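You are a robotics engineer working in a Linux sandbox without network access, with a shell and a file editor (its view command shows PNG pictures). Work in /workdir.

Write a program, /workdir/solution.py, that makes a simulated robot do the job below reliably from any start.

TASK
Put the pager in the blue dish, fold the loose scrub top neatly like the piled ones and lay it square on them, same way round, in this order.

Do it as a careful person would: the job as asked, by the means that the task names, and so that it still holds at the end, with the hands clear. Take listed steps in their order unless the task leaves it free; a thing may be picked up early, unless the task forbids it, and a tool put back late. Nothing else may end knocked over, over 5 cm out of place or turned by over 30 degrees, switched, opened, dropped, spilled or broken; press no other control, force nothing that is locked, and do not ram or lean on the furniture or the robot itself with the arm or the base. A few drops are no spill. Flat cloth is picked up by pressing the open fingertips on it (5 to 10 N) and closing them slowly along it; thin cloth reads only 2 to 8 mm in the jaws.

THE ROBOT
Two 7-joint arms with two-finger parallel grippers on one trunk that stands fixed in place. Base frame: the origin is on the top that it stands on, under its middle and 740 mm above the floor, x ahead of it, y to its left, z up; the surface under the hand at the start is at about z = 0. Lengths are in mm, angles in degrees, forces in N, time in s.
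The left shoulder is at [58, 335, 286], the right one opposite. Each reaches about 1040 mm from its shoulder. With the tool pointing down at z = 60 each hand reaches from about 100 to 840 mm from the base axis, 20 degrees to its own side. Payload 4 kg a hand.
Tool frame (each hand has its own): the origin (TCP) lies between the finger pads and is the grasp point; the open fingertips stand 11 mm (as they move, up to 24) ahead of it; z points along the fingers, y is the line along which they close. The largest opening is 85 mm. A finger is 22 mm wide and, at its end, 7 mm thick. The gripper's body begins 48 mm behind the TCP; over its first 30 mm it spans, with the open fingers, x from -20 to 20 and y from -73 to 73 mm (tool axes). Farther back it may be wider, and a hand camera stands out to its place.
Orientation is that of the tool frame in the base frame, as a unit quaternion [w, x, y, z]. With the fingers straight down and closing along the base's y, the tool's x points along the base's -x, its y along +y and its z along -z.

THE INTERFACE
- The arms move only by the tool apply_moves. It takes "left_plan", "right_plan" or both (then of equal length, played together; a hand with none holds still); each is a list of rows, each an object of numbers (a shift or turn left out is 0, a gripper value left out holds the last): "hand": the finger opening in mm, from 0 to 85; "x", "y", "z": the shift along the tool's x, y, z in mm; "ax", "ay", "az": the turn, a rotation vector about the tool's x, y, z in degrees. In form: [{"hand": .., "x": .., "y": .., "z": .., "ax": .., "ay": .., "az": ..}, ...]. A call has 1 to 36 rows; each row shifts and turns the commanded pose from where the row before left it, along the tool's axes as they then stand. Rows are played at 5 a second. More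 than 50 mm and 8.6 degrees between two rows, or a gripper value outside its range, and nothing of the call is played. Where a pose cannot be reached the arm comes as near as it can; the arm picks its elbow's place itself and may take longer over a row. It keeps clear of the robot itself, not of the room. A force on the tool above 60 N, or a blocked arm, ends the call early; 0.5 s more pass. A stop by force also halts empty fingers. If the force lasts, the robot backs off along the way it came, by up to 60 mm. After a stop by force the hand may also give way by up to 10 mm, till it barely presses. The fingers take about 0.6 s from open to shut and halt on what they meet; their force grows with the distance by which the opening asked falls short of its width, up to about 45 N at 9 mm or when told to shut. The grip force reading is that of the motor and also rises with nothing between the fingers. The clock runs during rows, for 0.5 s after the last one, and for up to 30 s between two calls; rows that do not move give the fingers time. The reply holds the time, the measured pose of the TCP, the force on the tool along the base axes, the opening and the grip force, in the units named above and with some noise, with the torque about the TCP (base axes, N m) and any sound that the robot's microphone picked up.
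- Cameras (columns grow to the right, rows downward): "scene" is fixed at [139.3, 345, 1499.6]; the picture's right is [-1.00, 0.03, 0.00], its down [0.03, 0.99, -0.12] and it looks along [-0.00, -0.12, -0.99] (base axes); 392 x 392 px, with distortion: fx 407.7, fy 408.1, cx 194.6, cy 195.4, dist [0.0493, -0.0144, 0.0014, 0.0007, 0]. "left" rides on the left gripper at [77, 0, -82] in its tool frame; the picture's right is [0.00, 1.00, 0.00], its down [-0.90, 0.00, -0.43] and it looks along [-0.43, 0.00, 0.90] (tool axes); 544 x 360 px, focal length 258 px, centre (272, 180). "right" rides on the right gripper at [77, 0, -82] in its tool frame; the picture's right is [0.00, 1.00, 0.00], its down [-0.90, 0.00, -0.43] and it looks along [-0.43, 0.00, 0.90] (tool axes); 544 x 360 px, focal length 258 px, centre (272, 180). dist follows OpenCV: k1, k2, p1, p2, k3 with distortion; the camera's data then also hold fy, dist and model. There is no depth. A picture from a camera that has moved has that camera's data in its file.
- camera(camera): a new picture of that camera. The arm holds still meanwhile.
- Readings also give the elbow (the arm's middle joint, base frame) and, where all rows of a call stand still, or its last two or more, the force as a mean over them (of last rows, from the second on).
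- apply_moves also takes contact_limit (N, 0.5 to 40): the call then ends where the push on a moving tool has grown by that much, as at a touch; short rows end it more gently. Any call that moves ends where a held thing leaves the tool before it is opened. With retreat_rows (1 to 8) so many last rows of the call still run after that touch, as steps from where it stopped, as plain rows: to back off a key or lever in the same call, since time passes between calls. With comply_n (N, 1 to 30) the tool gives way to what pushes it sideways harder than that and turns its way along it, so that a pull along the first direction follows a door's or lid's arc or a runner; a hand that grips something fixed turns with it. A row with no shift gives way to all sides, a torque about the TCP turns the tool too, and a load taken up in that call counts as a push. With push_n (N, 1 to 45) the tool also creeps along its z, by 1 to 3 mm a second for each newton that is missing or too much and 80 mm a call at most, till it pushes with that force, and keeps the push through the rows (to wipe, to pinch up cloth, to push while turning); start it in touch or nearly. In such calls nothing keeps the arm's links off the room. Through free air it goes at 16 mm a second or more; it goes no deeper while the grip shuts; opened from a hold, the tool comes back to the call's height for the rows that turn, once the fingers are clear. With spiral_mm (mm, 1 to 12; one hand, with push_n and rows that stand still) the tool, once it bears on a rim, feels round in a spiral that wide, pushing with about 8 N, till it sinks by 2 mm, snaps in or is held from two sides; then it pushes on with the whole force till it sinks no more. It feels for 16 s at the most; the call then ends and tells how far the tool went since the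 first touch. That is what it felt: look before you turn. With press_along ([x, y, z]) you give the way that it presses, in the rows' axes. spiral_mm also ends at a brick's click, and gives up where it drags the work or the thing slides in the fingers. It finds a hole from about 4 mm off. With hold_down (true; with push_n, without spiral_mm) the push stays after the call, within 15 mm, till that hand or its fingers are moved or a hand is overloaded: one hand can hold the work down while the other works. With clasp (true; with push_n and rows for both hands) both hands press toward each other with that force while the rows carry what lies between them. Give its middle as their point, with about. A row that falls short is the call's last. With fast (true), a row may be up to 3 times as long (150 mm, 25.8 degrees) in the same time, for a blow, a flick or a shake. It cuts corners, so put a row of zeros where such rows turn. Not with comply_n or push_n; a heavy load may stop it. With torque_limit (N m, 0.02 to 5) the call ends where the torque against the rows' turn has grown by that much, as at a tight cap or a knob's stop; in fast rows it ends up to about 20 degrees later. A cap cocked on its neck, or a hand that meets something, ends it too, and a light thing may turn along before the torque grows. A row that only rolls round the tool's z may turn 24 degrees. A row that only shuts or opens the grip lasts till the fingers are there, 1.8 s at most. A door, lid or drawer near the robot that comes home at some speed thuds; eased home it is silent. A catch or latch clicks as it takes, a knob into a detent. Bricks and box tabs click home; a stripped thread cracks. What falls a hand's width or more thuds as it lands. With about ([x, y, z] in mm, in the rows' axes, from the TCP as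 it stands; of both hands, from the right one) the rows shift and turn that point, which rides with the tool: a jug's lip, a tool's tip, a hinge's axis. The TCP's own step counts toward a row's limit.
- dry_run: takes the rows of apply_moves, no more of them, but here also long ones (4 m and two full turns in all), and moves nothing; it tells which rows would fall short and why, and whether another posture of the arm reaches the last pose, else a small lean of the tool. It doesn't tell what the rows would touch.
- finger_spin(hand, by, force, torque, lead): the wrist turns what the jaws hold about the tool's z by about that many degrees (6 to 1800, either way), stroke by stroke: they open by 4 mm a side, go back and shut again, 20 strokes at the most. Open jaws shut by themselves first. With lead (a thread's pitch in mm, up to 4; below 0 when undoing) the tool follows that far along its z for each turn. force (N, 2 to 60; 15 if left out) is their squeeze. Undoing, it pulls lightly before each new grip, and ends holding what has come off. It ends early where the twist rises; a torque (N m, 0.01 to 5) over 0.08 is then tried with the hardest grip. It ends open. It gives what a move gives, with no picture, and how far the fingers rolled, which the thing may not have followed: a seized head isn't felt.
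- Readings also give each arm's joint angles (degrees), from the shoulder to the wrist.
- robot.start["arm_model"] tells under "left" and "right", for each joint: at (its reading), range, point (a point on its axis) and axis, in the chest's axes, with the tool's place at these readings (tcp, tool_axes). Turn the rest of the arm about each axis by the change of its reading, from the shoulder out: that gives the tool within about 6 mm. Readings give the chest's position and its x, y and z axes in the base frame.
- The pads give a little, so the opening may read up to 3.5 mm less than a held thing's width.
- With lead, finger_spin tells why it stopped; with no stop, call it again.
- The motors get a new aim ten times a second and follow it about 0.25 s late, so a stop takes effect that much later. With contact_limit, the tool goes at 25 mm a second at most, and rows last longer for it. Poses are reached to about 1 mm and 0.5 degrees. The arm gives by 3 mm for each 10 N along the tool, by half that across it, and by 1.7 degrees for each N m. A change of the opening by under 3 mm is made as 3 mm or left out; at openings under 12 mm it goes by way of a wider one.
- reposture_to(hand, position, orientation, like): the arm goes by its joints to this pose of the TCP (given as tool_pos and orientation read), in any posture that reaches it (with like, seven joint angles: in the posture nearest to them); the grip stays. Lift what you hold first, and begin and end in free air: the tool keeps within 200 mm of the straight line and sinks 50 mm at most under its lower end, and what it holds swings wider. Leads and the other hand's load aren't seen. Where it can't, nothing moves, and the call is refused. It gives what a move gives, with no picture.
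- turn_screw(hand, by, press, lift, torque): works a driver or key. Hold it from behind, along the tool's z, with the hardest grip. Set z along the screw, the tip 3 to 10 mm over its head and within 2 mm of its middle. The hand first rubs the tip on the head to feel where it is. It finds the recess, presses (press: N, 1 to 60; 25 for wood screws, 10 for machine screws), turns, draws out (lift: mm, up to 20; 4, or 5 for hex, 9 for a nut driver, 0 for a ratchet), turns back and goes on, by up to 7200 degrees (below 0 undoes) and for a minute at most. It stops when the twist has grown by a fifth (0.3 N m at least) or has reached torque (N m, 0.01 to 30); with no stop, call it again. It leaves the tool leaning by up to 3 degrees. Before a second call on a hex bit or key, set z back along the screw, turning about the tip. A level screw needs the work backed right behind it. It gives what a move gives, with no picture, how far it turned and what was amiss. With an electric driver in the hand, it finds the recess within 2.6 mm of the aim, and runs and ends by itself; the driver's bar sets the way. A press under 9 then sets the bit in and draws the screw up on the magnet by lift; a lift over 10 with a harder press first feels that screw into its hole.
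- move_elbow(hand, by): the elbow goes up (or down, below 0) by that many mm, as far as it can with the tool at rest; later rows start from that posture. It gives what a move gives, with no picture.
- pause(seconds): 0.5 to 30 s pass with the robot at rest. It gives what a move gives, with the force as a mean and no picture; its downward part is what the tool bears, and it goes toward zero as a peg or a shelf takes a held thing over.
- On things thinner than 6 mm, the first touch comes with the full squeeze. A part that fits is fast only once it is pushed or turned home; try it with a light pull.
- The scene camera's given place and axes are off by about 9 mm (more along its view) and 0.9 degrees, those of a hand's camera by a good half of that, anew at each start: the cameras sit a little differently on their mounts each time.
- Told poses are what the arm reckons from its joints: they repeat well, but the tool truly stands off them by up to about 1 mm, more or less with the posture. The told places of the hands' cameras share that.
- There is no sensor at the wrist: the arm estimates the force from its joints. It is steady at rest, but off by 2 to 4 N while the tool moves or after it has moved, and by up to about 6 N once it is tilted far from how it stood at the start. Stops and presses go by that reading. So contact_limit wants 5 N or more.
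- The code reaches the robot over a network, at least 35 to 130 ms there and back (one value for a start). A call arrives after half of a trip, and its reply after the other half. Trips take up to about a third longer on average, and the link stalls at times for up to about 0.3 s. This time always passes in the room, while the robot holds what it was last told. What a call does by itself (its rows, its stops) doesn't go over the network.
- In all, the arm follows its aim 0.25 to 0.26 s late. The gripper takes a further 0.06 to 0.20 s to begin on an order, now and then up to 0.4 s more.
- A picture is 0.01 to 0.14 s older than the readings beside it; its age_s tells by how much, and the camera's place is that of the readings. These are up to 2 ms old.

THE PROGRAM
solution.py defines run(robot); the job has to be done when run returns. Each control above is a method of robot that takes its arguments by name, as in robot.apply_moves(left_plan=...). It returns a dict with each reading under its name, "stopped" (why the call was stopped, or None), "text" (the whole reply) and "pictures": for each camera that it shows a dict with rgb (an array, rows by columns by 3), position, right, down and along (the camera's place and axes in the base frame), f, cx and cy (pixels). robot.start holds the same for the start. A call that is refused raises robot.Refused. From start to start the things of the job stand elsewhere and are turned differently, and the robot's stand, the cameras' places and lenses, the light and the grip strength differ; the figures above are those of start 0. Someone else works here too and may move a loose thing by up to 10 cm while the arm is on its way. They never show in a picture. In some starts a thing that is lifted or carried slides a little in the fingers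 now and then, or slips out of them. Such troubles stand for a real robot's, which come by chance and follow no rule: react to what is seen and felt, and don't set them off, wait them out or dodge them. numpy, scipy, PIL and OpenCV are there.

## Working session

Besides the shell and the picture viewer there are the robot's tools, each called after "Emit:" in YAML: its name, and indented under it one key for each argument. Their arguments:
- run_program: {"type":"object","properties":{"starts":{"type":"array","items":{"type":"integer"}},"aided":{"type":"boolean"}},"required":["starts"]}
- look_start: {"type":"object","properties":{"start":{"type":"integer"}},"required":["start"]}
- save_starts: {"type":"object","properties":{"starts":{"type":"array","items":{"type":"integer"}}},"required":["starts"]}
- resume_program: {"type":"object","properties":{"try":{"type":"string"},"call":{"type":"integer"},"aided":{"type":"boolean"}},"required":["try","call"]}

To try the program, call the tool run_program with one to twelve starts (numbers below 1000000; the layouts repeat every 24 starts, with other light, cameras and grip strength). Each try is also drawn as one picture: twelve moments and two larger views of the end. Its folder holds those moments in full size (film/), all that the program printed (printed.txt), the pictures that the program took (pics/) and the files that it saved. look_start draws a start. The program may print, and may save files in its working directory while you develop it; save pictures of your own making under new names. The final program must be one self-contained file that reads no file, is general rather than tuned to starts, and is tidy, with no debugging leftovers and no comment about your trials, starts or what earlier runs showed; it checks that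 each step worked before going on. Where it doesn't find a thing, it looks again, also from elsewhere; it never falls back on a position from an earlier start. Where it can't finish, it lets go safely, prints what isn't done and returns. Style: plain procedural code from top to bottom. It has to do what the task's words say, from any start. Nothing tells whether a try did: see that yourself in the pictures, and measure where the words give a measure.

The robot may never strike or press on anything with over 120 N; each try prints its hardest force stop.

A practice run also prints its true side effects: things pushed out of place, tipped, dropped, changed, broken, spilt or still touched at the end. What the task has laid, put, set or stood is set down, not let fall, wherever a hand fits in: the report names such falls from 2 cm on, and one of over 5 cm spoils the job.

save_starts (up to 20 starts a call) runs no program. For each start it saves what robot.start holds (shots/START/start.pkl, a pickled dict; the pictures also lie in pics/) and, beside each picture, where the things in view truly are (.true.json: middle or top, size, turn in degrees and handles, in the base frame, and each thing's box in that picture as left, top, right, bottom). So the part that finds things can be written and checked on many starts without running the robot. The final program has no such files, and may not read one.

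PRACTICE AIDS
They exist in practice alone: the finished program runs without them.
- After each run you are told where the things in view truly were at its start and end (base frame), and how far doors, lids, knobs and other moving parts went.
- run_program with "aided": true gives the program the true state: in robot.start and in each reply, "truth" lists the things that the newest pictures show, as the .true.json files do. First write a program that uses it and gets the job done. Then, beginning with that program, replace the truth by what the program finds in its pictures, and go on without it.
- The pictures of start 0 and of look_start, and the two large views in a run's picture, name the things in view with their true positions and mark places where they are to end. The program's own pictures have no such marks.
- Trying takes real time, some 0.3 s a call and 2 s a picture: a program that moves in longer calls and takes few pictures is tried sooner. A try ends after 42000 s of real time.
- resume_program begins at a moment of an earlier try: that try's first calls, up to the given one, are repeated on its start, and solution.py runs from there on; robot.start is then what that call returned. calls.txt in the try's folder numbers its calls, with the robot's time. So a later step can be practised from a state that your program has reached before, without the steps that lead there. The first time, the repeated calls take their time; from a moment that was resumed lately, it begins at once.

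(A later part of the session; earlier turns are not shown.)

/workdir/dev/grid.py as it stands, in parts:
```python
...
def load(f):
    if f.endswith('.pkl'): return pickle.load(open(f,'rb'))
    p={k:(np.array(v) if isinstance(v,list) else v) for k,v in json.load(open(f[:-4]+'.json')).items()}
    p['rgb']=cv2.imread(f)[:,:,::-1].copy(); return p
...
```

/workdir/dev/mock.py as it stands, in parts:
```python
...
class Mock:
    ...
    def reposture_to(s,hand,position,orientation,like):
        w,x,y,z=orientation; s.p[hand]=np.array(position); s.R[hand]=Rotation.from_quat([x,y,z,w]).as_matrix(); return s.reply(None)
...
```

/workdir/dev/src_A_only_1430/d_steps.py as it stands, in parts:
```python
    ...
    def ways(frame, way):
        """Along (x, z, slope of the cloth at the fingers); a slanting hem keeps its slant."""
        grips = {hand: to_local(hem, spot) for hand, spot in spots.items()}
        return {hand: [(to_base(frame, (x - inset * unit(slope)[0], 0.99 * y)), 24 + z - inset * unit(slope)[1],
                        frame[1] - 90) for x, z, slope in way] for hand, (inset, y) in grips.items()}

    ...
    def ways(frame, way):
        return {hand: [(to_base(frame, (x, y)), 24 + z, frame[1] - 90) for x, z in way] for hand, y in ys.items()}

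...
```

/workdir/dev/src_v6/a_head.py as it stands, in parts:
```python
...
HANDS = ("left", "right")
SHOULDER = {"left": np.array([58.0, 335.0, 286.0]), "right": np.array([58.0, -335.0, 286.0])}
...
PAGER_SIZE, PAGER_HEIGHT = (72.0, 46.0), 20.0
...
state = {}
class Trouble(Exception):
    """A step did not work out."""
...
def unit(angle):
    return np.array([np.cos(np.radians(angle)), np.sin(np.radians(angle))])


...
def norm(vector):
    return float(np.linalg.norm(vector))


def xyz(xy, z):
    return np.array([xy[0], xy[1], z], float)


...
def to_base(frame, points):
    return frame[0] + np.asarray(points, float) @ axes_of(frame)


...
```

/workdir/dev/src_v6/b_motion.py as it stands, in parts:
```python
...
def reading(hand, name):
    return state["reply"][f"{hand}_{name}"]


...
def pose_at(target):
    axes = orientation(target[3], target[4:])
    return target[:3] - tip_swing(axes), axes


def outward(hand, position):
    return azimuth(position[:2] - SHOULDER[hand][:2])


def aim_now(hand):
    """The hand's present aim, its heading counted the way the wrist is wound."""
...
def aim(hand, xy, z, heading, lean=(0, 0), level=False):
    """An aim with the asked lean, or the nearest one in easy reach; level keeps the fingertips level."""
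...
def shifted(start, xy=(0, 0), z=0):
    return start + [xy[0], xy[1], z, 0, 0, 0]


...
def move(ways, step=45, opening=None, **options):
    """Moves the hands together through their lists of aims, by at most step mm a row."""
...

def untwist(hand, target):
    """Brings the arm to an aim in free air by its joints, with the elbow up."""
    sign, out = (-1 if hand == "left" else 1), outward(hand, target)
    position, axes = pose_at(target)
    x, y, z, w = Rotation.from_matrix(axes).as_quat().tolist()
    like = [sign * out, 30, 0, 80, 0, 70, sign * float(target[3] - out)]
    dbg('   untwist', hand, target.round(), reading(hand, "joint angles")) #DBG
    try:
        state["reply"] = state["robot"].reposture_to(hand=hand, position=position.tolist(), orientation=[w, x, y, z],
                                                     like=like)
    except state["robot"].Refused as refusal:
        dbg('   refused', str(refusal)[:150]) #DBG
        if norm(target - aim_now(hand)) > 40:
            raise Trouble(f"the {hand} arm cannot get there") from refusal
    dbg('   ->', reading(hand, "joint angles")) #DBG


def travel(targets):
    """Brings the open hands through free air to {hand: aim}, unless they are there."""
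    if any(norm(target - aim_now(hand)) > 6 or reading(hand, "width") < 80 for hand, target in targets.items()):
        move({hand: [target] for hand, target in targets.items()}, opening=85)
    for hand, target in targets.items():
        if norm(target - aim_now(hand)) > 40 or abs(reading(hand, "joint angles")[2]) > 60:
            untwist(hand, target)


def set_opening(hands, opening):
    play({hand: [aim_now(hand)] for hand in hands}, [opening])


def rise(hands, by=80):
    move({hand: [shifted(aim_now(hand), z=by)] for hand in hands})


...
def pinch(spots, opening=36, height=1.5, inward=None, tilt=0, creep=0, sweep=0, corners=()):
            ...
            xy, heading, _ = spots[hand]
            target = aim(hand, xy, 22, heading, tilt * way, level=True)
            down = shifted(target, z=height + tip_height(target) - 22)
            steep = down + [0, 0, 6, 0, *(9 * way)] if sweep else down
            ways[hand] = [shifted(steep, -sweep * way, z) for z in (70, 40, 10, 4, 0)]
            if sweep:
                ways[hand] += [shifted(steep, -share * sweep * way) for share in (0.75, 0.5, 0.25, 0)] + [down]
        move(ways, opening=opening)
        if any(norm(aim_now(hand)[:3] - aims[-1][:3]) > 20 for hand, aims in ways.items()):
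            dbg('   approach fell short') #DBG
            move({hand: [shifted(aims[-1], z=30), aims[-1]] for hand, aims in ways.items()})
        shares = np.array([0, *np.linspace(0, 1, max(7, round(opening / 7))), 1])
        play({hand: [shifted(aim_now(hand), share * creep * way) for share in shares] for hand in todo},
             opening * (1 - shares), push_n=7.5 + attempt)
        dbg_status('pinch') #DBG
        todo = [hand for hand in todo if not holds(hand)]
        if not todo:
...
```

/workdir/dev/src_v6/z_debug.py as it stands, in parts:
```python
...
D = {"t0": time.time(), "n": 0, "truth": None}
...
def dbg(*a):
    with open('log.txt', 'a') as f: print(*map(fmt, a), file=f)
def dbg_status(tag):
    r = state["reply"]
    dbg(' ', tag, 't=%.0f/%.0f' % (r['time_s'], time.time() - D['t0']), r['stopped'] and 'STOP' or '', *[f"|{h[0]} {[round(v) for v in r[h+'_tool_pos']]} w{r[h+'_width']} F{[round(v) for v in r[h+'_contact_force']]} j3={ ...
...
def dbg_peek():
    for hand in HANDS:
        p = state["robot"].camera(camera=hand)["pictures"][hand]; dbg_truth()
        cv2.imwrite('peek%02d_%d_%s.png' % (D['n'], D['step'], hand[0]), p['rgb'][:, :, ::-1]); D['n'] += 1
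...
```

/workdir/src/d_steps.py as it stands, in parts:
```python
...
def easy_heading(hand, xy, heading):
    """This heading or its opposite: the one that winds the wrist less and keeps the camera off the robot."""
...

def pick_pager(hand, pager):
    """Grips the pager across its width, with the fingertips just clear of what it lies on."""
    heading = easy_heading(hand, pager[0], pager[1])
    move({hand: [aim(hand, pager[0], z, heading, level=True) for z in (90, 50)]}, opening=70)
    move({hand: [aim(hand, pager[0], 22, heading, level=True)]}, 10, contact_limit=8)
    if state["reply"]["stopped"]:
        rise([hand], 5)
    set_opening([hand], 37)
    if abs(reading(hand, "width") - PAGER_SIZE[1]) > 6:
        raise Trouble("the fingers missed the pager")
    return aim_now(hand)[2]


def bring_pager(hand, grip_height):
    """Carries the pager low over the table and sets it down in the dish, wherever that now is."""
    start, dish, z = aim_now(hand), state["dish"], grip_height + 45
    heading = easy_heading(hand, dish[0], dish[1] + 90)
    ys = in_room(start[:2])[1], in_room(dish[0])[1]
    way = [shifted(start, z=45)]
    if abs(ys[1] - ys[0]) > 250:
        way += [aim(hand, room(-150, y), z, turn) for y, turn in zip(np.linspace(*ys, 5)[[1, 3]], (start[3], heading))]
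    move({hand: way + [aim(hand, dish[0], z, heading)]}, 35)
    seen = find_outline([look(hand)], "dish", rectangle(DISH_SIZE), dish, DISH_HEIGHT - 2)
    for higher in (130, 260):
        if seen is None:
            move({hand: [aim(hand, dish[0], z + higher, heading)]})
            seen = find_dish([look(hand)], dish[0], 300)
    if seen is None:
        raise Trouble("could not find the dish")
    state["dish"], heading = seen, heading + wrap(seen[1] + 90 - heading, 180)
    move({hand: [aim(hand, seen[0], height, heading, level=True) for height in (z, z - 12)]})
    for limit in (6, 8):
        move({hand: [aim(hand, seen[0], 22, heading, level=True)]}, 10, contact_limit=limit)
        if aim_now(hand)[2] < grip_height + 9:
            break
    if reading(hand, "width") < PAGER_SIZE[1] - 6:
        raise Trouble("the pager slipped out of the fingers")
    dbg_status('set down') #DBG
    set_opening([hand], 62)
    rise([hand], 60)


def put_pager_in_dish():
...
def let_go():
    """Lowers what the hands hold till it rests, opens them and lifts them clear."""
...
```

```bash
cd /workdir; ls runs/086_start324 runs/087_start324 runs/088_start324; cat runs/086_start324/calls.txt | cut -c1-220 | head -60; cat runs/087_start324/printed.txt; cat runs/088_start324/printed.txt
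```

```text
runs/086_start324:
calls.txt
film
film.png
pics
printed.txt
solution.py

runs/087_start324:
calls.txt
film
film.png
printed.txt
solution.py

runs/088_start324:
calls.txt
film
film.png
printed.txt
solution.py
1 5.7 s apply_moves
2 5.8 s camera
3 6.0 s camera
4 11.4 s apply_moves
5 11.5 s camera
6 11.6 s camera
7 17.8 s apply_moves
8 17.8 s camera
9 18.0 s camera
10 21.7 s apply_moves
11 27.0 s reposture_to
12 31.3 s apply_moves
13 31.4 s camera
14 33.6 s apply_moves
15 35.4 s apply_moves
16 37.1 s apply_moves
17 44.9 s apply_moves
18 47.9 s apply_moves
19 47.9 s camera
20 48.8 s apply_moves
21 49.5 s apply_moves
22 50.3 s apply_moves
23 51.3 s apply_moves
24 52.4 s apply_moves
25 53.7 s apply_moves
26 59.7 s reposture_to
27 59.7 s camera
28 61.9 s apply_moves
29 62.0 s camera
30 64.6 s apply_moves
31 66.0 s apply_moves
32 67.6 s apply_moves
33 68.7 s apply_moves
34 69.9 s apply_moves
35 71.0 s apply_moves
36 72.2 s apply_moves
37 73.5 s apply_moves
38 73.6 s camera
39 75.2 s apply_moves
40 75.2 s camera
41 77.1 s apply_moves
42 78.5 s apply_moves
43 79.2 s apply_moves
44 80.4 s apply_moves
45 81.5 s apply_moves
46 82.6 s apply_moves
47 83.8 s apply_moves
48 85.1 s apply_moves
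49 85.2 s camera
50 86.9 s apply_moves
51 87.0 s camera
52 89.6 s apply_moves
53 91.0 s apply_moves
54 92.6 s apply_moves
55 93.7 s apply_moves
56 95.0 s apply_moves
57 95.9 s apply_moves
58 97.3 s apply_moves
59 98.5 s apply_moves
60 98.6 s camera
time_s: 37.2
left_tool_pos: [104.2, -17.5, 30.1]
left_orientation: [0.003, -0.678, 0.735, 0.0]
left_contact_force: [-0.4, -2.3, 2.7]
left_mean force: [-0.36, -2.14, 1.83]
left_torque: [0.48, 0.09, 0.2]
left_width: 46.1
left_grip_force: 24.6
left_joint angles: [-67.1, -43.3, -131.8, 123.5, -54.9, 38.4, 69.0]
left_elbow: [-68.0, 67.0, 589.1]
right_tool_pos: [387.5, -484.9, 350.1]
right_orientation: [0.0, 1.0, -0.001, -0.004]
right_contact_force: [-1.1, 0.4, 0.6]
right_mean force: [-1.04, 0.4, 0.55]
right_torque: [-0.03, -0.18, -0.05]
right_width: 85.3
right_grip_force: 0.0
right_joint angles: [-41.1, 8.1, -18.4, 90.3, 2.7, 82.4, 22.4]
right_elbow: [99.1, -372.0, 703.0]
left joints allow a turn about the tool's z of: [80.0, 0.0]
chest position: [-0.2, -0.1, 285.9]
chest axes: [[1.0, 0.0, 0.0], [0.0, 1.0, 0.0], [0.0, 0.0, 1.0]]
time_s: 47.9
left_tool_pos: [318.2, 567.0, 75.3]
left_orientation: [0.001, 0.646, 0.763, 0.001]
left_contact_force: [0.4, -2.4, 0.4]
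left_torque: [0.44, 0.21, 0.0]
left_width: 46.1
left_grip_force: 23.9
left_joint angles: [-175.4, -67.0, -87.6, 121.4, -69.1, 80.3, 16.0]
left_elbow: [448.1, 287.0, 444.0]
left hand out of reach, approached as far as the arm can: row 9 (row 9: joint 1 at its end (1 is at the shoulder); short by 25.0 mm and 0.0 degrees)
right_tool_pos: [387.6, -484.9, 350.1]
right_orientation: [0.0, 1.0, -0.001, -0.003]
right_contact_force: [-1.3, 0.9, 0.6]
right_torque: [-0.1, -0.2, -0.08]
right_width: 85.3
right_grip_force: 0.1
right_joint angles: [-41.1, 8.1, -18.4, 90.3, 2.7, 82.4, 22.4]
right_elbow: [99.1, -371.9, 703.1]
left joints allow a turn about the tool's z of: [160.0, -190.0]
chest position: [-0.2, -0.1, 285.9]
chest axes: [[1.0, 0.0, 0.0], [0.0, 1.0, 0.0], [0.0, 0.0, 1.0]]
```

```bash
cd /workdir; ls runs/086_start324/pics | head -40; cat runs/086_start324/printed.txt; python3 - <<'E'
import cv2,glob,numpy as np
fs=sorted(glob.glob('runs/086_start324/pics/*left.png'))
print(fs)
ims=[cv2.imread(f) for f in fs[3:9]]
cv2.imwrite('dev/t.png',np.vstack([np.hstack(ims[i:i+2]) for i in (0,2,4)]))
E
```

```text
000_left.json
000_left.png
000_right.json
000_right.png
000_scene.json
000_scene.png
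003_left.json
003_left.png
004_right.json
004_right.png
007_left.json
007_left.png
008_right.json
008_right.png
011_left.json
011_left.png
012_right.json
012_right.png
018_left.json
018_left.png
026_left.json
026_left.png
036_left.json
036_left.png
038_left.json
038_left.png
049_left.json
049_left.png
051_left.json
051_left.png
062_left.json
062_left.png
064_left.json
064_left.png
075_left.json
075_left.png
078_left.json
078_left.png
088_left.json
088_left.png
Taking the pager anew: the fingers missed the pager.
Taking the pager anew: the fingers missed the pager.
Taking the pager anew: the fingers missed the pager.
Taking the pager anew: the fingers missed the pager.
Taking the pager anew: the fingers missed the pager.
Taking the pager anew: the fingers missed the pager.
Stopped: the pager would not stay in the fingers. Not done: putting the pager in the dish, measuring the pile, spreading the top, turning it over, folding its far side, folding it across, turning the packet, laying it on the pile, checking that it lies square.
['runs/086_start324/pics/000_left.png', 'runs/086_start324/pics/003_left.png', 'runs/086_start324/pics/007_left.png', 'runs/086_start324/pics/011_left.png', 'runs/086_start324/pics/018_left.png', 'runs/086_start324/pics/026_left.png', 'runs/086_start324/pics/036_left.png', 'runs/086_start324/pics/038_left.png', 'runs/086_start324/pics/049_left.png', 'runs/086_start324/pics/051_left.png', 'runs/086_start324/pics/062_left.png', 'runs/086_start324/pics/064_left.png', 'runs/086_start324/pics/075_left.png', 'runs/086_start324/pics/078_left.png', 'runs/086_start324/pics/088_left.png', 'runs/086_start324/pics/091_left.png', 'runs/086_start324/pics/101_left.png', 'runs/086_start324/pics/104_left.png']
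```

View /workdir/dev/t.png

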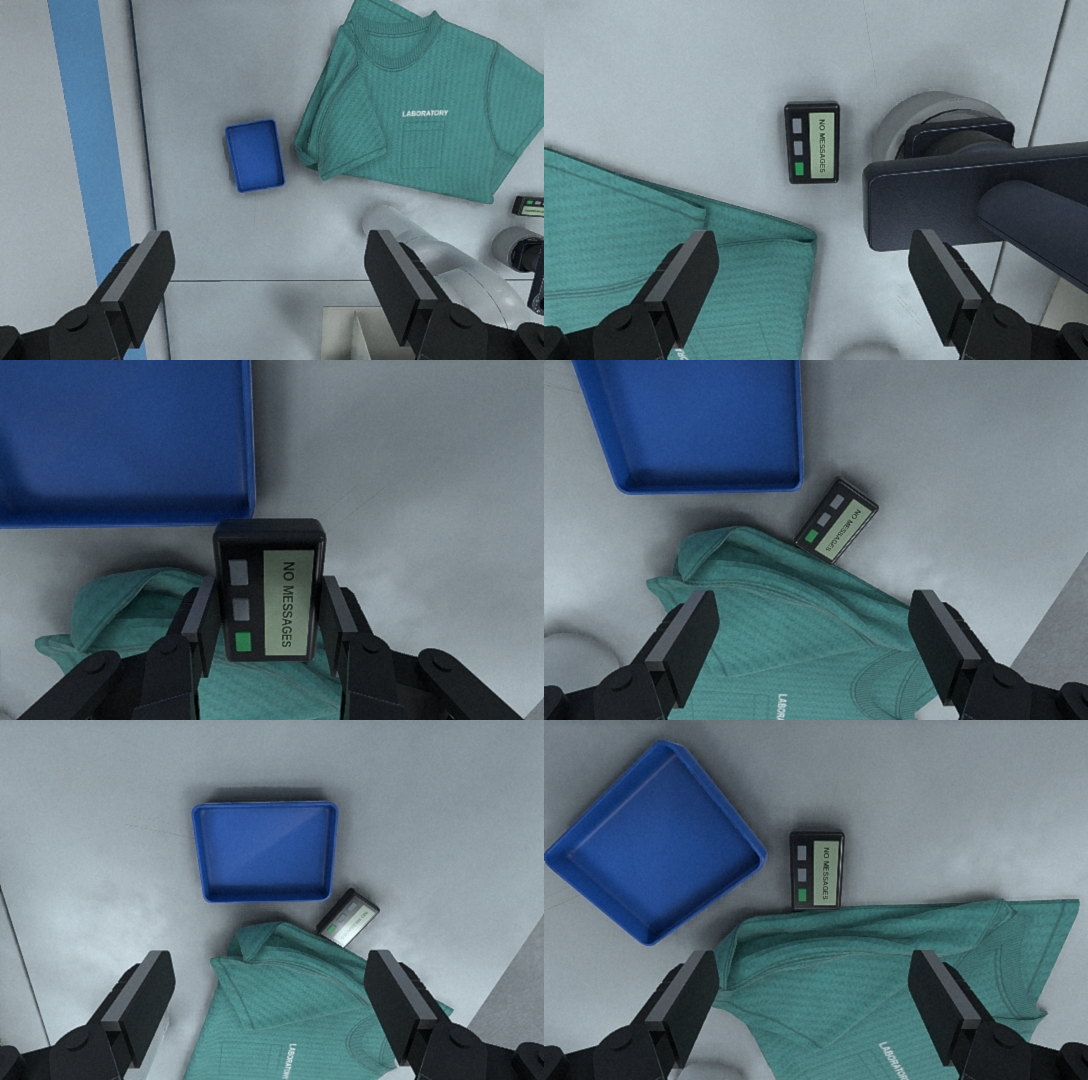

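```bash
cd /workdir; python3 - <<'E'
import re
p='src/b_motion.py'; s=open(p).read()
old=s[s.index('def untwist(hand, target):'):s.index('def travel(targets):')]
new='''def arrived(hand, target, slack):
    return norm(target[:3] - aim_now(hand)[:3]) < slack


def reposture(hand, target):
    """Brings the arm to an aim by its joints, with the elbow up. Tells whether it could."""
    sign, out = (-1 if hand == "left" else 1), outward(hand, target)
    position, axes = pose_at(target)
    x, y, z, w = Rotation.from_matrix(axes).as_quat().tolist()
    like = [sign * out, 30, 0, 80, 0, 70, sign * float(target[3] - out)]
    dbg('   untwist', hand, target.round(), reading(hand, "joint angles")) #DBG
    try:
        state["reply"] = state["robot"].reposture_to(hand=hand, position=position.tolist(), orientation=[w, x, y, z],
                                                     like=like)
    except state["robot"].Refused as refusal:
        dbg('   refused', str(refusal)[:150]) #DBG
        return False
    dbg('   ->', reading(hand, "joint angles")) #DBG
    return True


def untwist(hand, target):
    """Brings the arm to an aim in free air with its elbow up; by way of a roomier place if need be."""
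    if reposture(hand, target):
        return
    roomy = SHOULDER[hand][:2] + 420 * unit(np.clip(outward(hand, target), -45, 45))
    if reposture(hand, aim(hand, roomy, max(target[2], 200), target[3])):
        move({hand: [target]})
        dbg('   -> via', reading(hand, "joint angles")) #DBG
    if not arrived(hand, target, 40):
        raise Trouble(f"the {hand} arm cannot get there")


'''
s=s.replace(old,new)
s=s.replace('''if any(norm(aim_now(hand)[:3] - aims[-1][:3]) > 20 for hand, aims in ways.items()):''','''if not all(arrived(hand, aims[-1], 20) for hand, aims in ways.items()):''')
open(p,'w').write(s)

p='src/d_steps.py'; s=open(p).read()
old=s[s.index('def pick_pager(hand, pager):'):s.index('def bring_pager(')]
new='''def pick_pager(hand, pager):
    """Grips the pager across its width, with the fingertips just clear of what it lies on.

    If a finger lands on something beside it, they go down again less open, and then nearer an end.
    """
    heading = easy_heading(hand, pager[0], pager[1])
    for opening, along in ((70, 0), (56, 0), (56, 18), (56, -18)):
        xy = to_base(pager, (along, 0))
        move({hand: [aim(hand, xy, z, heading, level=True) for z in (90, 50)]}, opening=opening)
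        move({hand: [aim(hand, xy, 22, heading, level=True)]}, 10, contact_limit=8)
        dbg_status('down on the pager') #DBG
        if aim_now(hand)[2] < 34:
            break
    if state["reply"]["stopped"]:
        rise([hand], 5)
    set_opening([hand], 37)
    dbg_status('gripped') #DBG
    if abs(reading(hand, "width") - PAGER_SIZE[1]) > 6:
        raise Trouble("the fingers missed the pager")
    return aim_now(hand)[2]


'''
s=s.replace(old,new)
s=s.replace('''    move({hand: way + [aim(hand, dish[0], z, heading)]}, 35)
''','''    way.append(aim(hand, dish[0], z, heading))
    move({hand: way}, 35)
    if not arrived(hand, way[-1], 15):
        rise([hand], 70)
        untwist(hand, shifted(way[-1], z=70))
        move({hand: way[-1:]})
''')
s=s.replace('''        raise Trouble("the pager slipped out of the fingers")
''','''        raise Trouble("the pager slipped out of the fingers")
    if not arrived(hand, xyz(seen[0], grip_height), 20):
        raise Trouble("the pager did not get down into the dish")
''')
open(p,'w').write(s)
E
sed -i 's/^STOP = .*/STOP = 1/' src/z_debug.py; dev/build.sh; cat dev/build.sh
```

```text
1409 solution.py
#!/bin/bash
# build.sh [final | RUN STEP]
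cd /workdir
if [ "$1" = final ]; then cat src/[a-y]_*.py | grep -v '#DBG' > solution.py
else cat src/[a-z]_*.py > solution.py
  [ -n "$1" ] && sed -i "s/^RESUME = None/RESUME = ('$1', $2)/" solution.py
fi
python3 -m py_compile solution.py && wc -l solution.py; python3 -m pyflakes solution.py 2>/dev/null
```

Emit:
run_program:
  starts: [324]
  aided: true

```text
start 324: the program ran to its end; ended at 63 s after 30 calls; force stops 0; side effects: none; picture: runs/089_start324/film.png
truly, at the start (base frame, mm): pager middle [103.0, -17.0, 10.0], turned 86.0 degrees; dish top [224.0, 629.0, 4.0], turned 100.0 degrees; teal scrub top middle [308.0, 284.0, 7.0], its own corners (two of the hem, then the upper outer ends) [[557.0, 420.0, 2.0], [355.0, -33.0, 2.0], [372.0, -22.0, 5.0], [258.0, 345.0, 9.0]], the middle of its top edge [492.0, 343.0, 6.0], 48% lying open; blue dish middle [224.0, 629.0, 13.0], turned 100.0 degrees; folded teal scrub top middle [394.0, -320.0, 49.0], turned 90.0 degrees; folded teal scrub top middle [385.0, -316.0, 29.0], turned 91.0 degrees
truly, at the end (base frame, mm): pager middle [223.0, 633.0, 14.0], turned -81.0 degrees; dish top [224.0, 629.0, 4.0], turned 100.0 degrees; teal scrub top middle [308.0, 284.0, 7.0], its own corners (two of the hem, then the upper outer ends) [[557.0, 420.0, 2.0], [355.0, -33.0, 2.0], [372.0, -22.0, 5.0], [258.0, 345.0, 9.0]], the middle of its top edge [492.0, 343.0, 6.0], 48% lying open; blue dish middle [224.0, 629.0, 13.0], turned 100.0 degrees; long red sample tube middle [497.0, -545.0, 59.0], turned 90.0 degrees; short yellow sample tube middle [497.0, -583.0, 46.0], turned 90.0 degrees; folded teal scrub top middle [394.0, -320.0, 49.0], turned 90.0 degrees; short yellow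 sample tube middle [497.0, -621.0, 46.0], turned 90.0 degrees; long red sample tube middle [497.0, -659.0, 59.0], turned 90.0 degrees; folded teal scrub top middle [385.0, -316.0, 29.0], turned 91.0 degrees; folded teal scrub top middle [378.0, -319.0, 9.0], turned 88.0 degrees; short yellow sample tube middle [497.0, -697.0, 46.0], turned 90.0 degrees; rotor cross middle [342.0, -670.0, 23.0], turned 90.0 degrees; short yellow sample tube middle [497.0, -735.0, 46.0], turned 90.0 degrees
The pager is in the dish and the folded top lies on the pile.
```

```bash
cd /workdir; cat runs/089_start324/log.txt
```

```text
== 0 finding the things calls 0 t=0/0
  mount left [ 0.2 -0.6  3.7  0.3]
  mount right [-2.3 -1.8  2.  -0.1]
   TRUE H- (557 420 2) H+ (355 -33 2) T+ (372 -22 5) T- (258 345 9) neck (492 343 6) top 48
  mount left [ 1.4 -0.5  3.8 -0.9]
  mount right [-4.1 -1.   2.9  0.1]
  mount left [ 2.2 -0.8  3.9  0.1]
  mount left [ 2.4 -0.8  3.7  0.2]
  mount right [-4.5 -1.1  2.9 -0.1]
survey {edge: ((602 2) 0.2), pile: ((396 -319) 180.1), top: ((497 347) 0), dish: ((220 635) 9.5), pager: ((104 -10) 84)}
== 1 putting the pager in the dish calls 9 t=18/18
   untwist right [ 388. -485.  350.   -0.    0.    0.] (30.1 10.9 67.6 92.5 -10.1 83.2 38.2)
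   -> (-40.3 7.7 -17 90.6 2.1 81.9 23.1)
   untwist left [104. -10. 150. -96.   0.   0.] (-52.9 -31.8 -112.6 117.8 -36.2 55.3 55.7)
   refused it found no way there; nothing moved
   untwist left [355.  38. 200. -96.   0.   0.] (-52.9 -31.8 -112.6 117.8 -36.2 55.3 55.7)
   -> (29 22.7 -21.2 101 9.4 58.1 42.2)
   -> via (61.3 19.9 -26.7 118.4 12.6 44.5 0.2)
  pager [103.9 -17.1] 86 0.83
   SHORT left 8.3 0.5 [104. -17.  50. -94.   0.   0.] (68.6 32 -19.1 122.9 21.7 28.2 -9.4)
  down on the pager t=42/34  |l [105, -17, 26] w70.4 F[1, -1, 2] j3=-15 |r [388, -485, 350] w85.3 F[0, 1, 0] j3=-17
  gripped t=44/35  |l [105, -17, 26] w46.1 F[1, -1, 2] j3=-15 |r [388, -485, 350] w85.3 F[0, 1, 0] j3=-17
  outline dish moved [ 1.5 -2.1] -0 share 0.75
   STOPPED stopped in row 4 (left hand): the force on the tool changed by as much as was asked; the c
  set down t=58/49 STOP |l [223, 634, 30] w46.1 F[1, -2, 1] j3=18 |r [388, -485, 350] w85.3 F[0, 1, 0] j3=-17
  mount left [ 1.7 -0.1  4.2  0.3]
  pager [222.5 633.1] 279 0.84
  in dish [25.  41.1]
```

```bash
cd /workdir; cat dev/exp.sh; cat > dev/x_324.py <<'E'
def run(robot):
    state.update({"robot": robot, "reply": robot.start, "pictures": {}, "pinches": {}, "mount errors": {hand: [] for hand in HANDS}})
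    D['step'] = 1
    state.update(pickle.load(open('/workdir/runs/089_start324/state1.pk', 'rb')))
    state['pager'] = (np.array([330., 560]), 80.)
    try: put_pager_in_dish()
    except Trouble as t: print('T', t)
E
dev/exp.sh dev/x_324.py
```

```text
#!/bin/bash
# exp.sh file : sources + experiment file -> solution.py
cd /workdir; cat src/[a-z]_*.py "$1" > solution.py; python3 -m py_compile solution.py && echo built
built
```

Emit:
resume_program:
  try: "086_start324"
  call: 26
  aided: true

```text
start 324: the program ran to its end; ended at 79 s after 17 calls; force stops 0; side effects: none; picture: runs/090_start324/film.png
truly, at the start (base frame, mm): pager middle [103.0, -17.0, 10.0], turned 86.0 degrees; dish top [224.0, 629.0, 4.0], turned 100.0 degrees; teal scrub top middle [308.0, 284.0, 7.0], its own corners (two of the hem, then the upper outer ends) [[557.0, 420.0, 2.0], [355.0, -33.0, 2.0], [372.0, -22.0, 5.0], [258.0, 345.0, 9.0]], the middle of its top edge [492.0, 343.0, 6.0], 48% lying open; blue dish middle [224.0, 629.0, 13.0], turned 100.0 degrees; folded teal scrub top middle [394.0, -320.0, 49.0], turned 90.0 degrees; folded teal scrub top middle [385.0, -316.0, 29.0], turned 91.0 degrees
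truly, at the end (base frame, mm): pager middle [222.0, 629.0, 14.0], turned -81.0 degrees; dish top [223.0, 630.0, 4.0], turned 100.0 degrees; teal scrub top middle [308.0, 284.0, 7.0], its own corners (two of the hem, then the upper outer ends) [[557.0, 420.0, 2.0], [355.0, -33.0, 2.0], [372.0, -22.0, 5.0], [258.0, 345.0, 9.0]], the middle of its top edge [492.0, 343.0, 6.0], 49% lying open; blue dish middle [223.0, 630.0, 13.0], turned 100.0 degrees; long red sample tube middle [497.0, -545.0, 59.0], turned 90.0 degrees; short yellow sample tube middle [497.0, -583.0, 46.0], turned 90.0 degrees; folded teal scrub top middle [394.0, -320.0, 49.0], turned 90.0 degrees; short yellow sample tube middle [497.0, -621.0, 46.0], turned 90.0 degrees; long red sample tube middle [497.0, -659.0, 59.0], turned 90.0 degrees; folded teal scrub top middle [385.0, -316.0, 29.0], turned 91.0 degrees; folded teal scrub top middle [378.0, -319.0, 9.0], turned 88.0 degrees; short yellow sample tube middle [497.0, -697.0, 46.0], turned 90.0 degrees; rotor cross middle [342.0, -670.0, 23.0], turned 90.0 degrees; short yellow sample tube middle [497.0, -735.0, 46.0], turned 90.0 degrees
```

```bash
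cd /workdir; cat runs/090_start324/log.txt
```

```text
  mount left [ 1.2  0.6  4.2 -0.7]
  pager [325.9 552.9] 274 0.78
  in dish [117.1 129.2]
  down on the pager t=66/35  |l [325, 554, 22] w70.0 F[0, -1, 0] j3=-8 |r [388, -485, 350] w85.3 F[-1, 1, 1] j3=-18
  gripped t=68/45  |l [325, 554, 22] w46.1 F[0, -1, 2] j3=-8 |r [388, -485, 350] w85.3 F[-1, 1, 1] j3=-18
  outline dish moved [1.6 4.3] 0.3 share 0.76
   STOPPED stopped in row 4 (left hand): the force on the tool changed by as much as was asked; the c
  set down t=74/55 STOP |l [222, 633, 26] w46.1 F[0, -2, 0] j3=-8 |r [388, -485, 350] w85.3 F[-1, 1, 1] j3=-18
  pager [220.5 628.7] 279 0.84
  in dish [24.  37.2]
```

```bash
cd /workdir; cat > dev/x_324.py <<'E'
def run(robot):
    state.update({"robot": robot, "reply": robot.start, "pictures": {}, "pinches": {}, "mount errors": {hand: [] for hand in HANDS}})
    D['step'] = 1
    state.update(pickle.load(open('/workdir/runs/089_start324/state1.pk', 'rb')))
    dbg_status('resumed'); dbg(robot.start['stopped']); dbg_peek()
    let_go()
    state['pager'] = (np.array([330., 560]), 60.)
    try: put_pager_in_dish()
    except Trouble as t: print('T', t)
E
dev/exp.sh dev/x_324.py
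```

```text
built
```

Emit:
resume_program:
  try: "086_start324"
  call: 42
  aided: true

```text
start 324: the program ran to its end; ended at 101 s after 21 calls; force stops 0; side effects: none; picture: runs/091_start324/film.png
truly, at the start (base frame, mm): pager middle [103.0, -17.0, 10.0], turned 86.0 degrees; dish top [224.0, 629.0, 4.0], turned 100.0 degrees; teal scrub top middle [308.0, 284.0, 7.0], its own corners (two of the hem, then the upper outer ends) [[557.0, 420.0, 2.0], [355.0, -33.0, 2.0], [372.0, -22.0, 5.0], [258.0, 345.0, 9.0]], the middle of its top edge [492.0, 343.0, 6.0], 48% lying open; blue dish middle [224.0, 629.0, 13.0], turned 100.0 degrees; folded teal scrub top middle [394.0, -320.0, 49.0], turned 90.0 degrees; folded teal scrub top middle [385.0, -316.0, 29.0], turned 91.0 degrees
truly, at the end (base frame, mm): pager middle [228.0, 629.0, 14.0], turned -80.0 degrees; dish top [227.0, 629.0, 4.0], turned 100.0 degrees; teal scrub top middle [308.0, 284.0, 7.0], its own corners (two of the hem, then the upper outer ends) [[557.0, 420.0, 2.0], [355.0, -33.0, 2.0], [372.0, -22.0, 5.0], [258.0, 345.0, 9.0]], the middle of its top edge [492.0, 343.0, 6.0], 48% lying open; blue dish middle [227.0, 629.0, 13.0], turned 100.0 degrees; long red sample tube middle [497.0, -545.0, 59.0], turned 90.0 degrees; short yellow sample tube middle [497.0, -583.0, 46.0], turned 90.0 degrees; folded teal scrub top middle [394.0, -320.0, 49.0], turned 90.0 degrees; short yellow sample tube middle [497.0, -621.0, 46.0], turned 90.0 degrees; long red sample tube middle [497.0, -659.0, 59.0], turned 90.0 degrees; folded teal scrub top middle [385.0, -316.0, 29.0], turned 91.0 degrees; folded teal scrub top middle [378.0, -319.0, 9.0], turned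 88.0 degrees; short yellow sample tube middle [497.0, -697.0, 46.0], turned 90.0 degrees; rotor cross middle [342.0, -670.0, 23.0], turned 90.0 degrees; short yellow sample tube middle [497.0, -735.0, 46.0], turned 90.0 degrees
```

```bash
cd /workdir; cat runs/091_start324/log.txt; ls runs/091_start324
```

```text
  resumed t=78/25 STOP |l [338, 563, 41] w70.4 F[1, -2, 2] j3=-12 |r [388, -485, 350] w85.3 F[-1, 1, 0] j3=-18
stopped in row 3 (left hand): the force on the tool changed by as much as was asked; the commanded pose now lies on the row's line, as far along as the tool got
  mount left [2.2 0.8 4.2 0.8]
  pager [327.7 553.7] 274 0.77
  in dish [114.6 128.1]
  down on the pager t=89/35  |l [327, 554, 22] w70.4 F[0, -2, 0] j3=2 |r [388, -485, 350] w85.3 F[-1, 1, 0] j3=-18
  gripped t=90/39  |l [327, 554, 22] w46.1 F[0, -2, 0] j3=2 |r [388, -485, 350] w85.3 F[-1, 1, 0] j3=-18
  outline dish moved [2.1 4. ] 0.1 share 0.78
   STOPPED stopped in row 4 (left hand): the force on the tool changed by as much as was asked; the c
  set down t=96/51 STOP |l [228, 632, 26] w46.1 F[0, -1, 2] j3=3 |r [388, -485, 350] w85.3 F[-1, 1, 0] j3=-18
  pager [228.3 629.4] 279 0.84
  in dish [26.5 37.3]
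calls.txt
film
film.png
log.txt
look02_1_l.pkl
look03_1_l.pkl
look04_1_l.pkl
look05_1_l.pkl
look06_1_l.pkl
peek00_1_l.png
peek01_1_r.png
pics
printed.txt
solution.py
```

```bash
cd /workdir; cat dev/pk.py dev/pk2.py dev/fin.py dev/stages.py dev/widths.py
```

```text
import sys; runs=sys.argv[1:]; sys.argv=['x']
exec(open('/workdir/dev/restate.py').read())
ims=[]
for run in runs:
    P=rebuild(run); os.chdir('/tmp')
    L=[q for q in P if q[1]=='left']; pic=L[-2][2]
    s=state['side']; guess=(room(-275,238),state['room'][1]+36) if s>0 else (room(-160,215),state['room'][1]+176)
    packet,length=find_packet([pic],guess)
    R=[q for q in P if q[1]=='right']
    sh=find_shoulders([L[-1][2],R[-2][2]],packet)
    piles=[find_pile([q[2]],state['pile'][0],420,47) for q in R[-4:-2]]
    print(run,'length %.0f'%length,'shoulders',sh.ravel(),'piles',[(p[0].round(),round(p[1],1)) for p in piles])
    X,Y=np.meshgrid(np.arange(60,-400,-1.),np.arange(185,-185,-1.),indexing='ij'); cells=to_base(packet,np.stack([X,Y],-1))
    px=project(pic,np.concatenate([cells,np.full(X.shape+(1,),12.)],-1)).astype('f4')
    im=cv2.remap(pic['rgb'],px[...,0],px[...,1],cv2.INTER_CUBIC).astype('f4'); im=np.clip(im*140/np.median(pic['rgb'][...,1][pic['cloth']>.5]),0,255).astype('u1')[...,::-1].copy()
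    cv2.putText(im,run,(4,14),0,.5,(0,0,255),1); ims.append(im)
cv2.imwrite('/workdir/dev/t.png',np.hstack(ims))
import sys; runs=sys.argv[1:]; sys.argv=['x']
exec(open('/workdir/dev/restate.py').read())
rows=[]
for run in runs:
    P=rebuild(run); os.chdir('/tmp')
    L=[q for q in P if q[1]=='left']; R=[q for q in P if q[1]=='right']
    def flat(pics,frame,xs,z):
        X,Y=np.meshgrid(xs,np.arange(200,-200,-1.),indexing='ij'); cells=to_base(frame,np.stack([X,Y],-1))
        for p in pics:
            for c in range(3): p['c%d'%c]=np.where(np.isnan(p['cloth']),np.nan,p['rgb'][...,c]*140./np.median(p['rgb'][...,1][p['cloth']>.5])).astype('f4')
        im=np.nan_to_num(np.stack([sample(pics,'c%d'%c,cells,z) for c in (2,1,0)],-1)).clip(0,255).astype('u1')
        im[:,[60,340]]=(0,0,255); return im
    guess=(room(-160,215),state['room'][1]+176); packet,length=find_packet([L[-2][2]],guess)
    body=(lane(135,666),facing(90))
    ims=[flat([L[-4][2],R[-6][2]],body,np.arange(60,-700,-1.),6), np.vstack([flat([L[-2][2]],packet,np.arange(60,-400,-1.),12),flat([L[-1][2],R[-2][2]],packet,np.arange(60,-240,-1.),10)])]
    cv2.putText(ims[0],run,(4,14),0,.5,(0,0,255),1); rows+=ims; print(run,'len',round(length),find_shoulders([L[-1][2],R[-2][2]],packet).ravel(), 'lane',state['lane'])
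cv2.imwrite('/workdir/dev/t.png',cv2.resize(np.hstack(rows),None,fx=.8,fy=.8,interpolation=cv2.INTER_AREA))
"""fin.py RUN:x,y,yaw .. -> dev/t.png: last picture of a final-build run in the TRUE frame of the pile's top piece.
The camera's error is taken out with the picture of the bare pile from the same viewpoint."""
exec(open('/workdir/dev/off.py').read())
ims=[]
for arg in sys.argv[1:]:
    run,t=arg.split(':'); x,y,yaw=map(float,t.split(','))
    F=sorted(glob.glob(f'/workdir/runs/{run}/pics/*_right.png')); R=[raw(f) for f in F]
    E=[e for e in (mount_error(p,tool_of(p),85.2) for p in R[1:5]) if e is not None]; e=np.median(E,0)
    prep=lambda p: prepare(p,tool_of(p),85.2,e)
    last=R[-1]; d=[norm(p['position']-last['position'])+300*norm(p['right']-last['right']) for p in R[:-1]]
    near=[i for i in range(len(d)) if d[i]<40]
    true=(np.array([x,y]),yaw+90)
    seen=None
    for i in near[::-1]:
        seen=find_pile([prep(R[i])],true[0],420,49)
        if seen is not None: break
    off=to_local(true,seen[0]); 
    if abs(wrap(seen[1]-true[1]))>90: true=(true[0],true[1]+180); off=-off
    frame=(to_base(seen,(-2.5,0)),true[1])          # box middle of the outline
    p=prep(last); z=float(os.environ.get('Z',68)); res=1.0
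    X,Y=np.meshgrid(np.arange(230,-230,-res),np.arange(185,-185,-res),indexing='ij')
    cells=to_base(frame,np.stack([X,Y],-1))
    px=project(p,np.concatenate([cells,np.full(X.shape+(1,),z)],-1)).astype('f4')
    im=cv2.remap(p['rgb'],px[...,0],px[...,1],cv2.INTER_CUBIC).astype('f4'); im=np.clip(im*140/np.median(p['rgb'][...,1][p['cloth']>.5]),0,255).astype('u1')[...,::-1].copy()
    def box(pic,z):
        b=to_local(frame,patches([pic],'cloth',frame[0],400,z,1.0)[0]['border'])
        side=lambda s,a,c:np.median(b[(s*b[:,1]>100)&(b[:,0]>a)&(b[:,0]<c),1])
        return f"x {b[:,0].min():.0f}..{b[:,0].max():.0f} y {b[:,1].min():.0f}..{b[:,1].max():.0f} | fold {np.median(b[(b[:,0]<-140)&(abs(b[:,1])<110),0]):.0f} left {side(1,-160,-100):.0f}/{side(1,60,120):.0f} right {side(-1,-160,-100):.0f}/{side(-1,60,120):.0f} | L {np.ptp(b[:,0]):.0f} W {np.ptp(b[:,1]):.0f}"
    print(run,'seen-true',off,'%.1f'%wrap(seen[1]-true[1])); print('   pile',box(prep(R[i]),49)); print('   end ',box(p,z))
    pts=np.array([[(185-b)/res,(230-a-2.5)/res] for a,b in PILE_OUTLINE]).astype('i4'); cv2.polylines(im,[pts],False,(0,0,255),1)
    cv2.putText(im,run,(4,14),0,.5,(0,255,255),1); ims.append(im)
cv2.imwrite('/workdir/dev/t.png',cv2.resize(np.hstack(ims),None,fx=1.4 if len(ims)<3 else 1,fy=1.4 if len(ims)<3 else 1,interpolation=cv2.INTER_CUBIC))
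"""stages.py RUN.. : flat views (spread, turned over, strip) of final-build runs"""
import sys; runs=sys.argv[1:]; sys.argv=['x']
exec(open('/workdir/dev/restate.py').read())
cols=[]
for run in runs:
    P=rebuild(run); os.chdir('/tmp')
    pairs=[(a[2],b[2]) for a,b in zip(P,P[1:]) if a[1]=='left' and b[1]=='right' and abs(a[3][0][2]-280)<12 and abs(b[3][0][2]-280)<12 and norm(a[3][0]-b[3][0])>420]
    def flat(pics,frame,z=4):
        X,Y=np.meshgrid(np.arange(60,-720,-2.),np.arange(260,-380,-2.),indexing='ij'); cells=to_base(frame,np.stack([X,Y],-1))
        for p in pics:
            for c in range(3): p['c%d'%c]=np.where(np.isnan(p['cloth']),np.nan,p['rgb'][...,c]*150./np.median(p['rgb'][...,1][p['cloth']>.5])).astype('f4')
        im=np.nan_to_num(np.stack([sample(pics,'c%d'%c,cells,z) for c in (2,1,0)],-1)).clip(0,255).astype('u1')
        im[360]=(0,0,255); return im
    body=(lane(135,666),facing(90))
    ims=[flat(pairs[-3],(lane(241,665),facing(90))),flat(pairs[-2],body),flat(pairs[-1],body)]
    neck=find_outline([pairs[-2][0]],"cloth",neck_outline(-250,60),body,4)
    b=(neck[0],facing(90)); print(run,'lane',state['lane'],'ends',find_strip_end([pairs[-2][1]],b,(125,255)),'pile gap',round(float(min(off_pile(lane(x,0)) for x in range(0,400,40)))))
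    cv2.putText(ims[0],run,(4,14),0,.5,(0,0,255),1); cols.append(np.vstack(ims))
cv2.imwrite('/workdir/dev/t.png',np.hstack(cols))
import sys; runs=sys.argv[1:]; sys.argv=['x']
exec(open('/workdir/dev/restate.py').read())
def dbg(*a): pass
for run in runs:
    P=rebuild(run); os.chdir('/tmp')
    pairs=[(a[2],b[2]) for a,b in zip(P,P[1:]) if a[1]=='left' and b[1]=='right' and abs(a[3][0][2]-280)<12 and abs(b[3][0][2]-280)<12 and norm(a[3][0]-b[3][0])>420]
    pics=list(pairs[-1]); neck=find_outline(pics[:1],"cloth",neck_outline(-110,110),(lane(135,666),facing(90)),4); b=(neck[0],facing(90))
    out=[]
    for x in (-45,-150,-250,-350,-450,-550,-630):
        e=[edge_point(pics,b,(x,s*141),s*90,30,8,35) for s in (1,-1)]
        out.append('/'.join('  ?' if q is None else '%3.0f'%abs(q[1]) for q in e)+('=%3.0f'%(e[0][1]-e[1][1]) if all(q is not None for q in e) else '=  ?'))
    print(run,state['side'],'%.1f'%(neck[1]-b[1]),' '.join(out))
```

```bash
cd /workdir; dev/build.sh >/dev/null; python3 dev/fin.py 086_start326:337,-324,92 086_start323:367,-340,96 069_start302:337,-324,92 086_start325:367,-321,87; cp dev/t.png dev/t1.png; python3 dev/pk.py 086_start326 086_start323 069_start302 086_start325 2>&1 | tail -5; python3 - <<'E'
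import cv2,numpy as np
a=cv2.imread('/workdir/dev/t1.png');b=cv2.imread('/workdir/dev/t.png')
cv2.imwrite('/workdir/dev/t.png',np.vstack([a,b]))
E
```

```text
086_start326 seen-true [ -0.4 -10. ] 0.6
   pile x -178..177 y -139..141 | fold -177 left 135/140 right -139/-138 | L 355 W 280
   end  x -170..195 y -158..145 | fold -169 left 138/139 right -149/-145 | L 365 W 302
086_start323 seen-true [ 0.  -3.6] 1.1
   pile x -177..177 y -140..142 | fold -176 left 133/141 right -139/-137 | L 354 W 282
   end  x -181..184 y -163..149 | fold -170 left 134/145 right -159/-134 | L 365 W 313
069_start302 seen-true [ 2.2 -1.3] 0.4
   pile x -178..176 y -140..141 | fold -177 left 135/140 right -139/-138 | L 354 W 280
   end  x -170..190 y -147..151 | fold -169 left 149/145 right -139/-137 | L 361 W 298
086_start325 seen-true [ 1.7 -5.2] 0.9
   pile x -177..177 y -140..142 | fold -176 left 134/141 right -140/-137 | L 354 W 282
   end  x -170..184 y -147..142 | fold -168 left 137/140 right -145/-141 | L 353 W 289
 [   4.5 -143.5]]
069_start302 length 361 shoulders [  -0.5  147.5   -4.5 -140.5] piles [(array([ 335., -321.]), np.float64(182.2)), (array([ 335., -323.]), np.float64(182.4))]
  packet L 370 W 280 279 [[   4.5  144.5]
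 [   4.5 -140.5]]
086_start325 length 352 shoulders [   0.5  145.5   -4.5 -138.5] piles [(array([ 363., -321.]), np.float64(177.8)), (array([ 366., -316.]), np.float64(178.0))]
```

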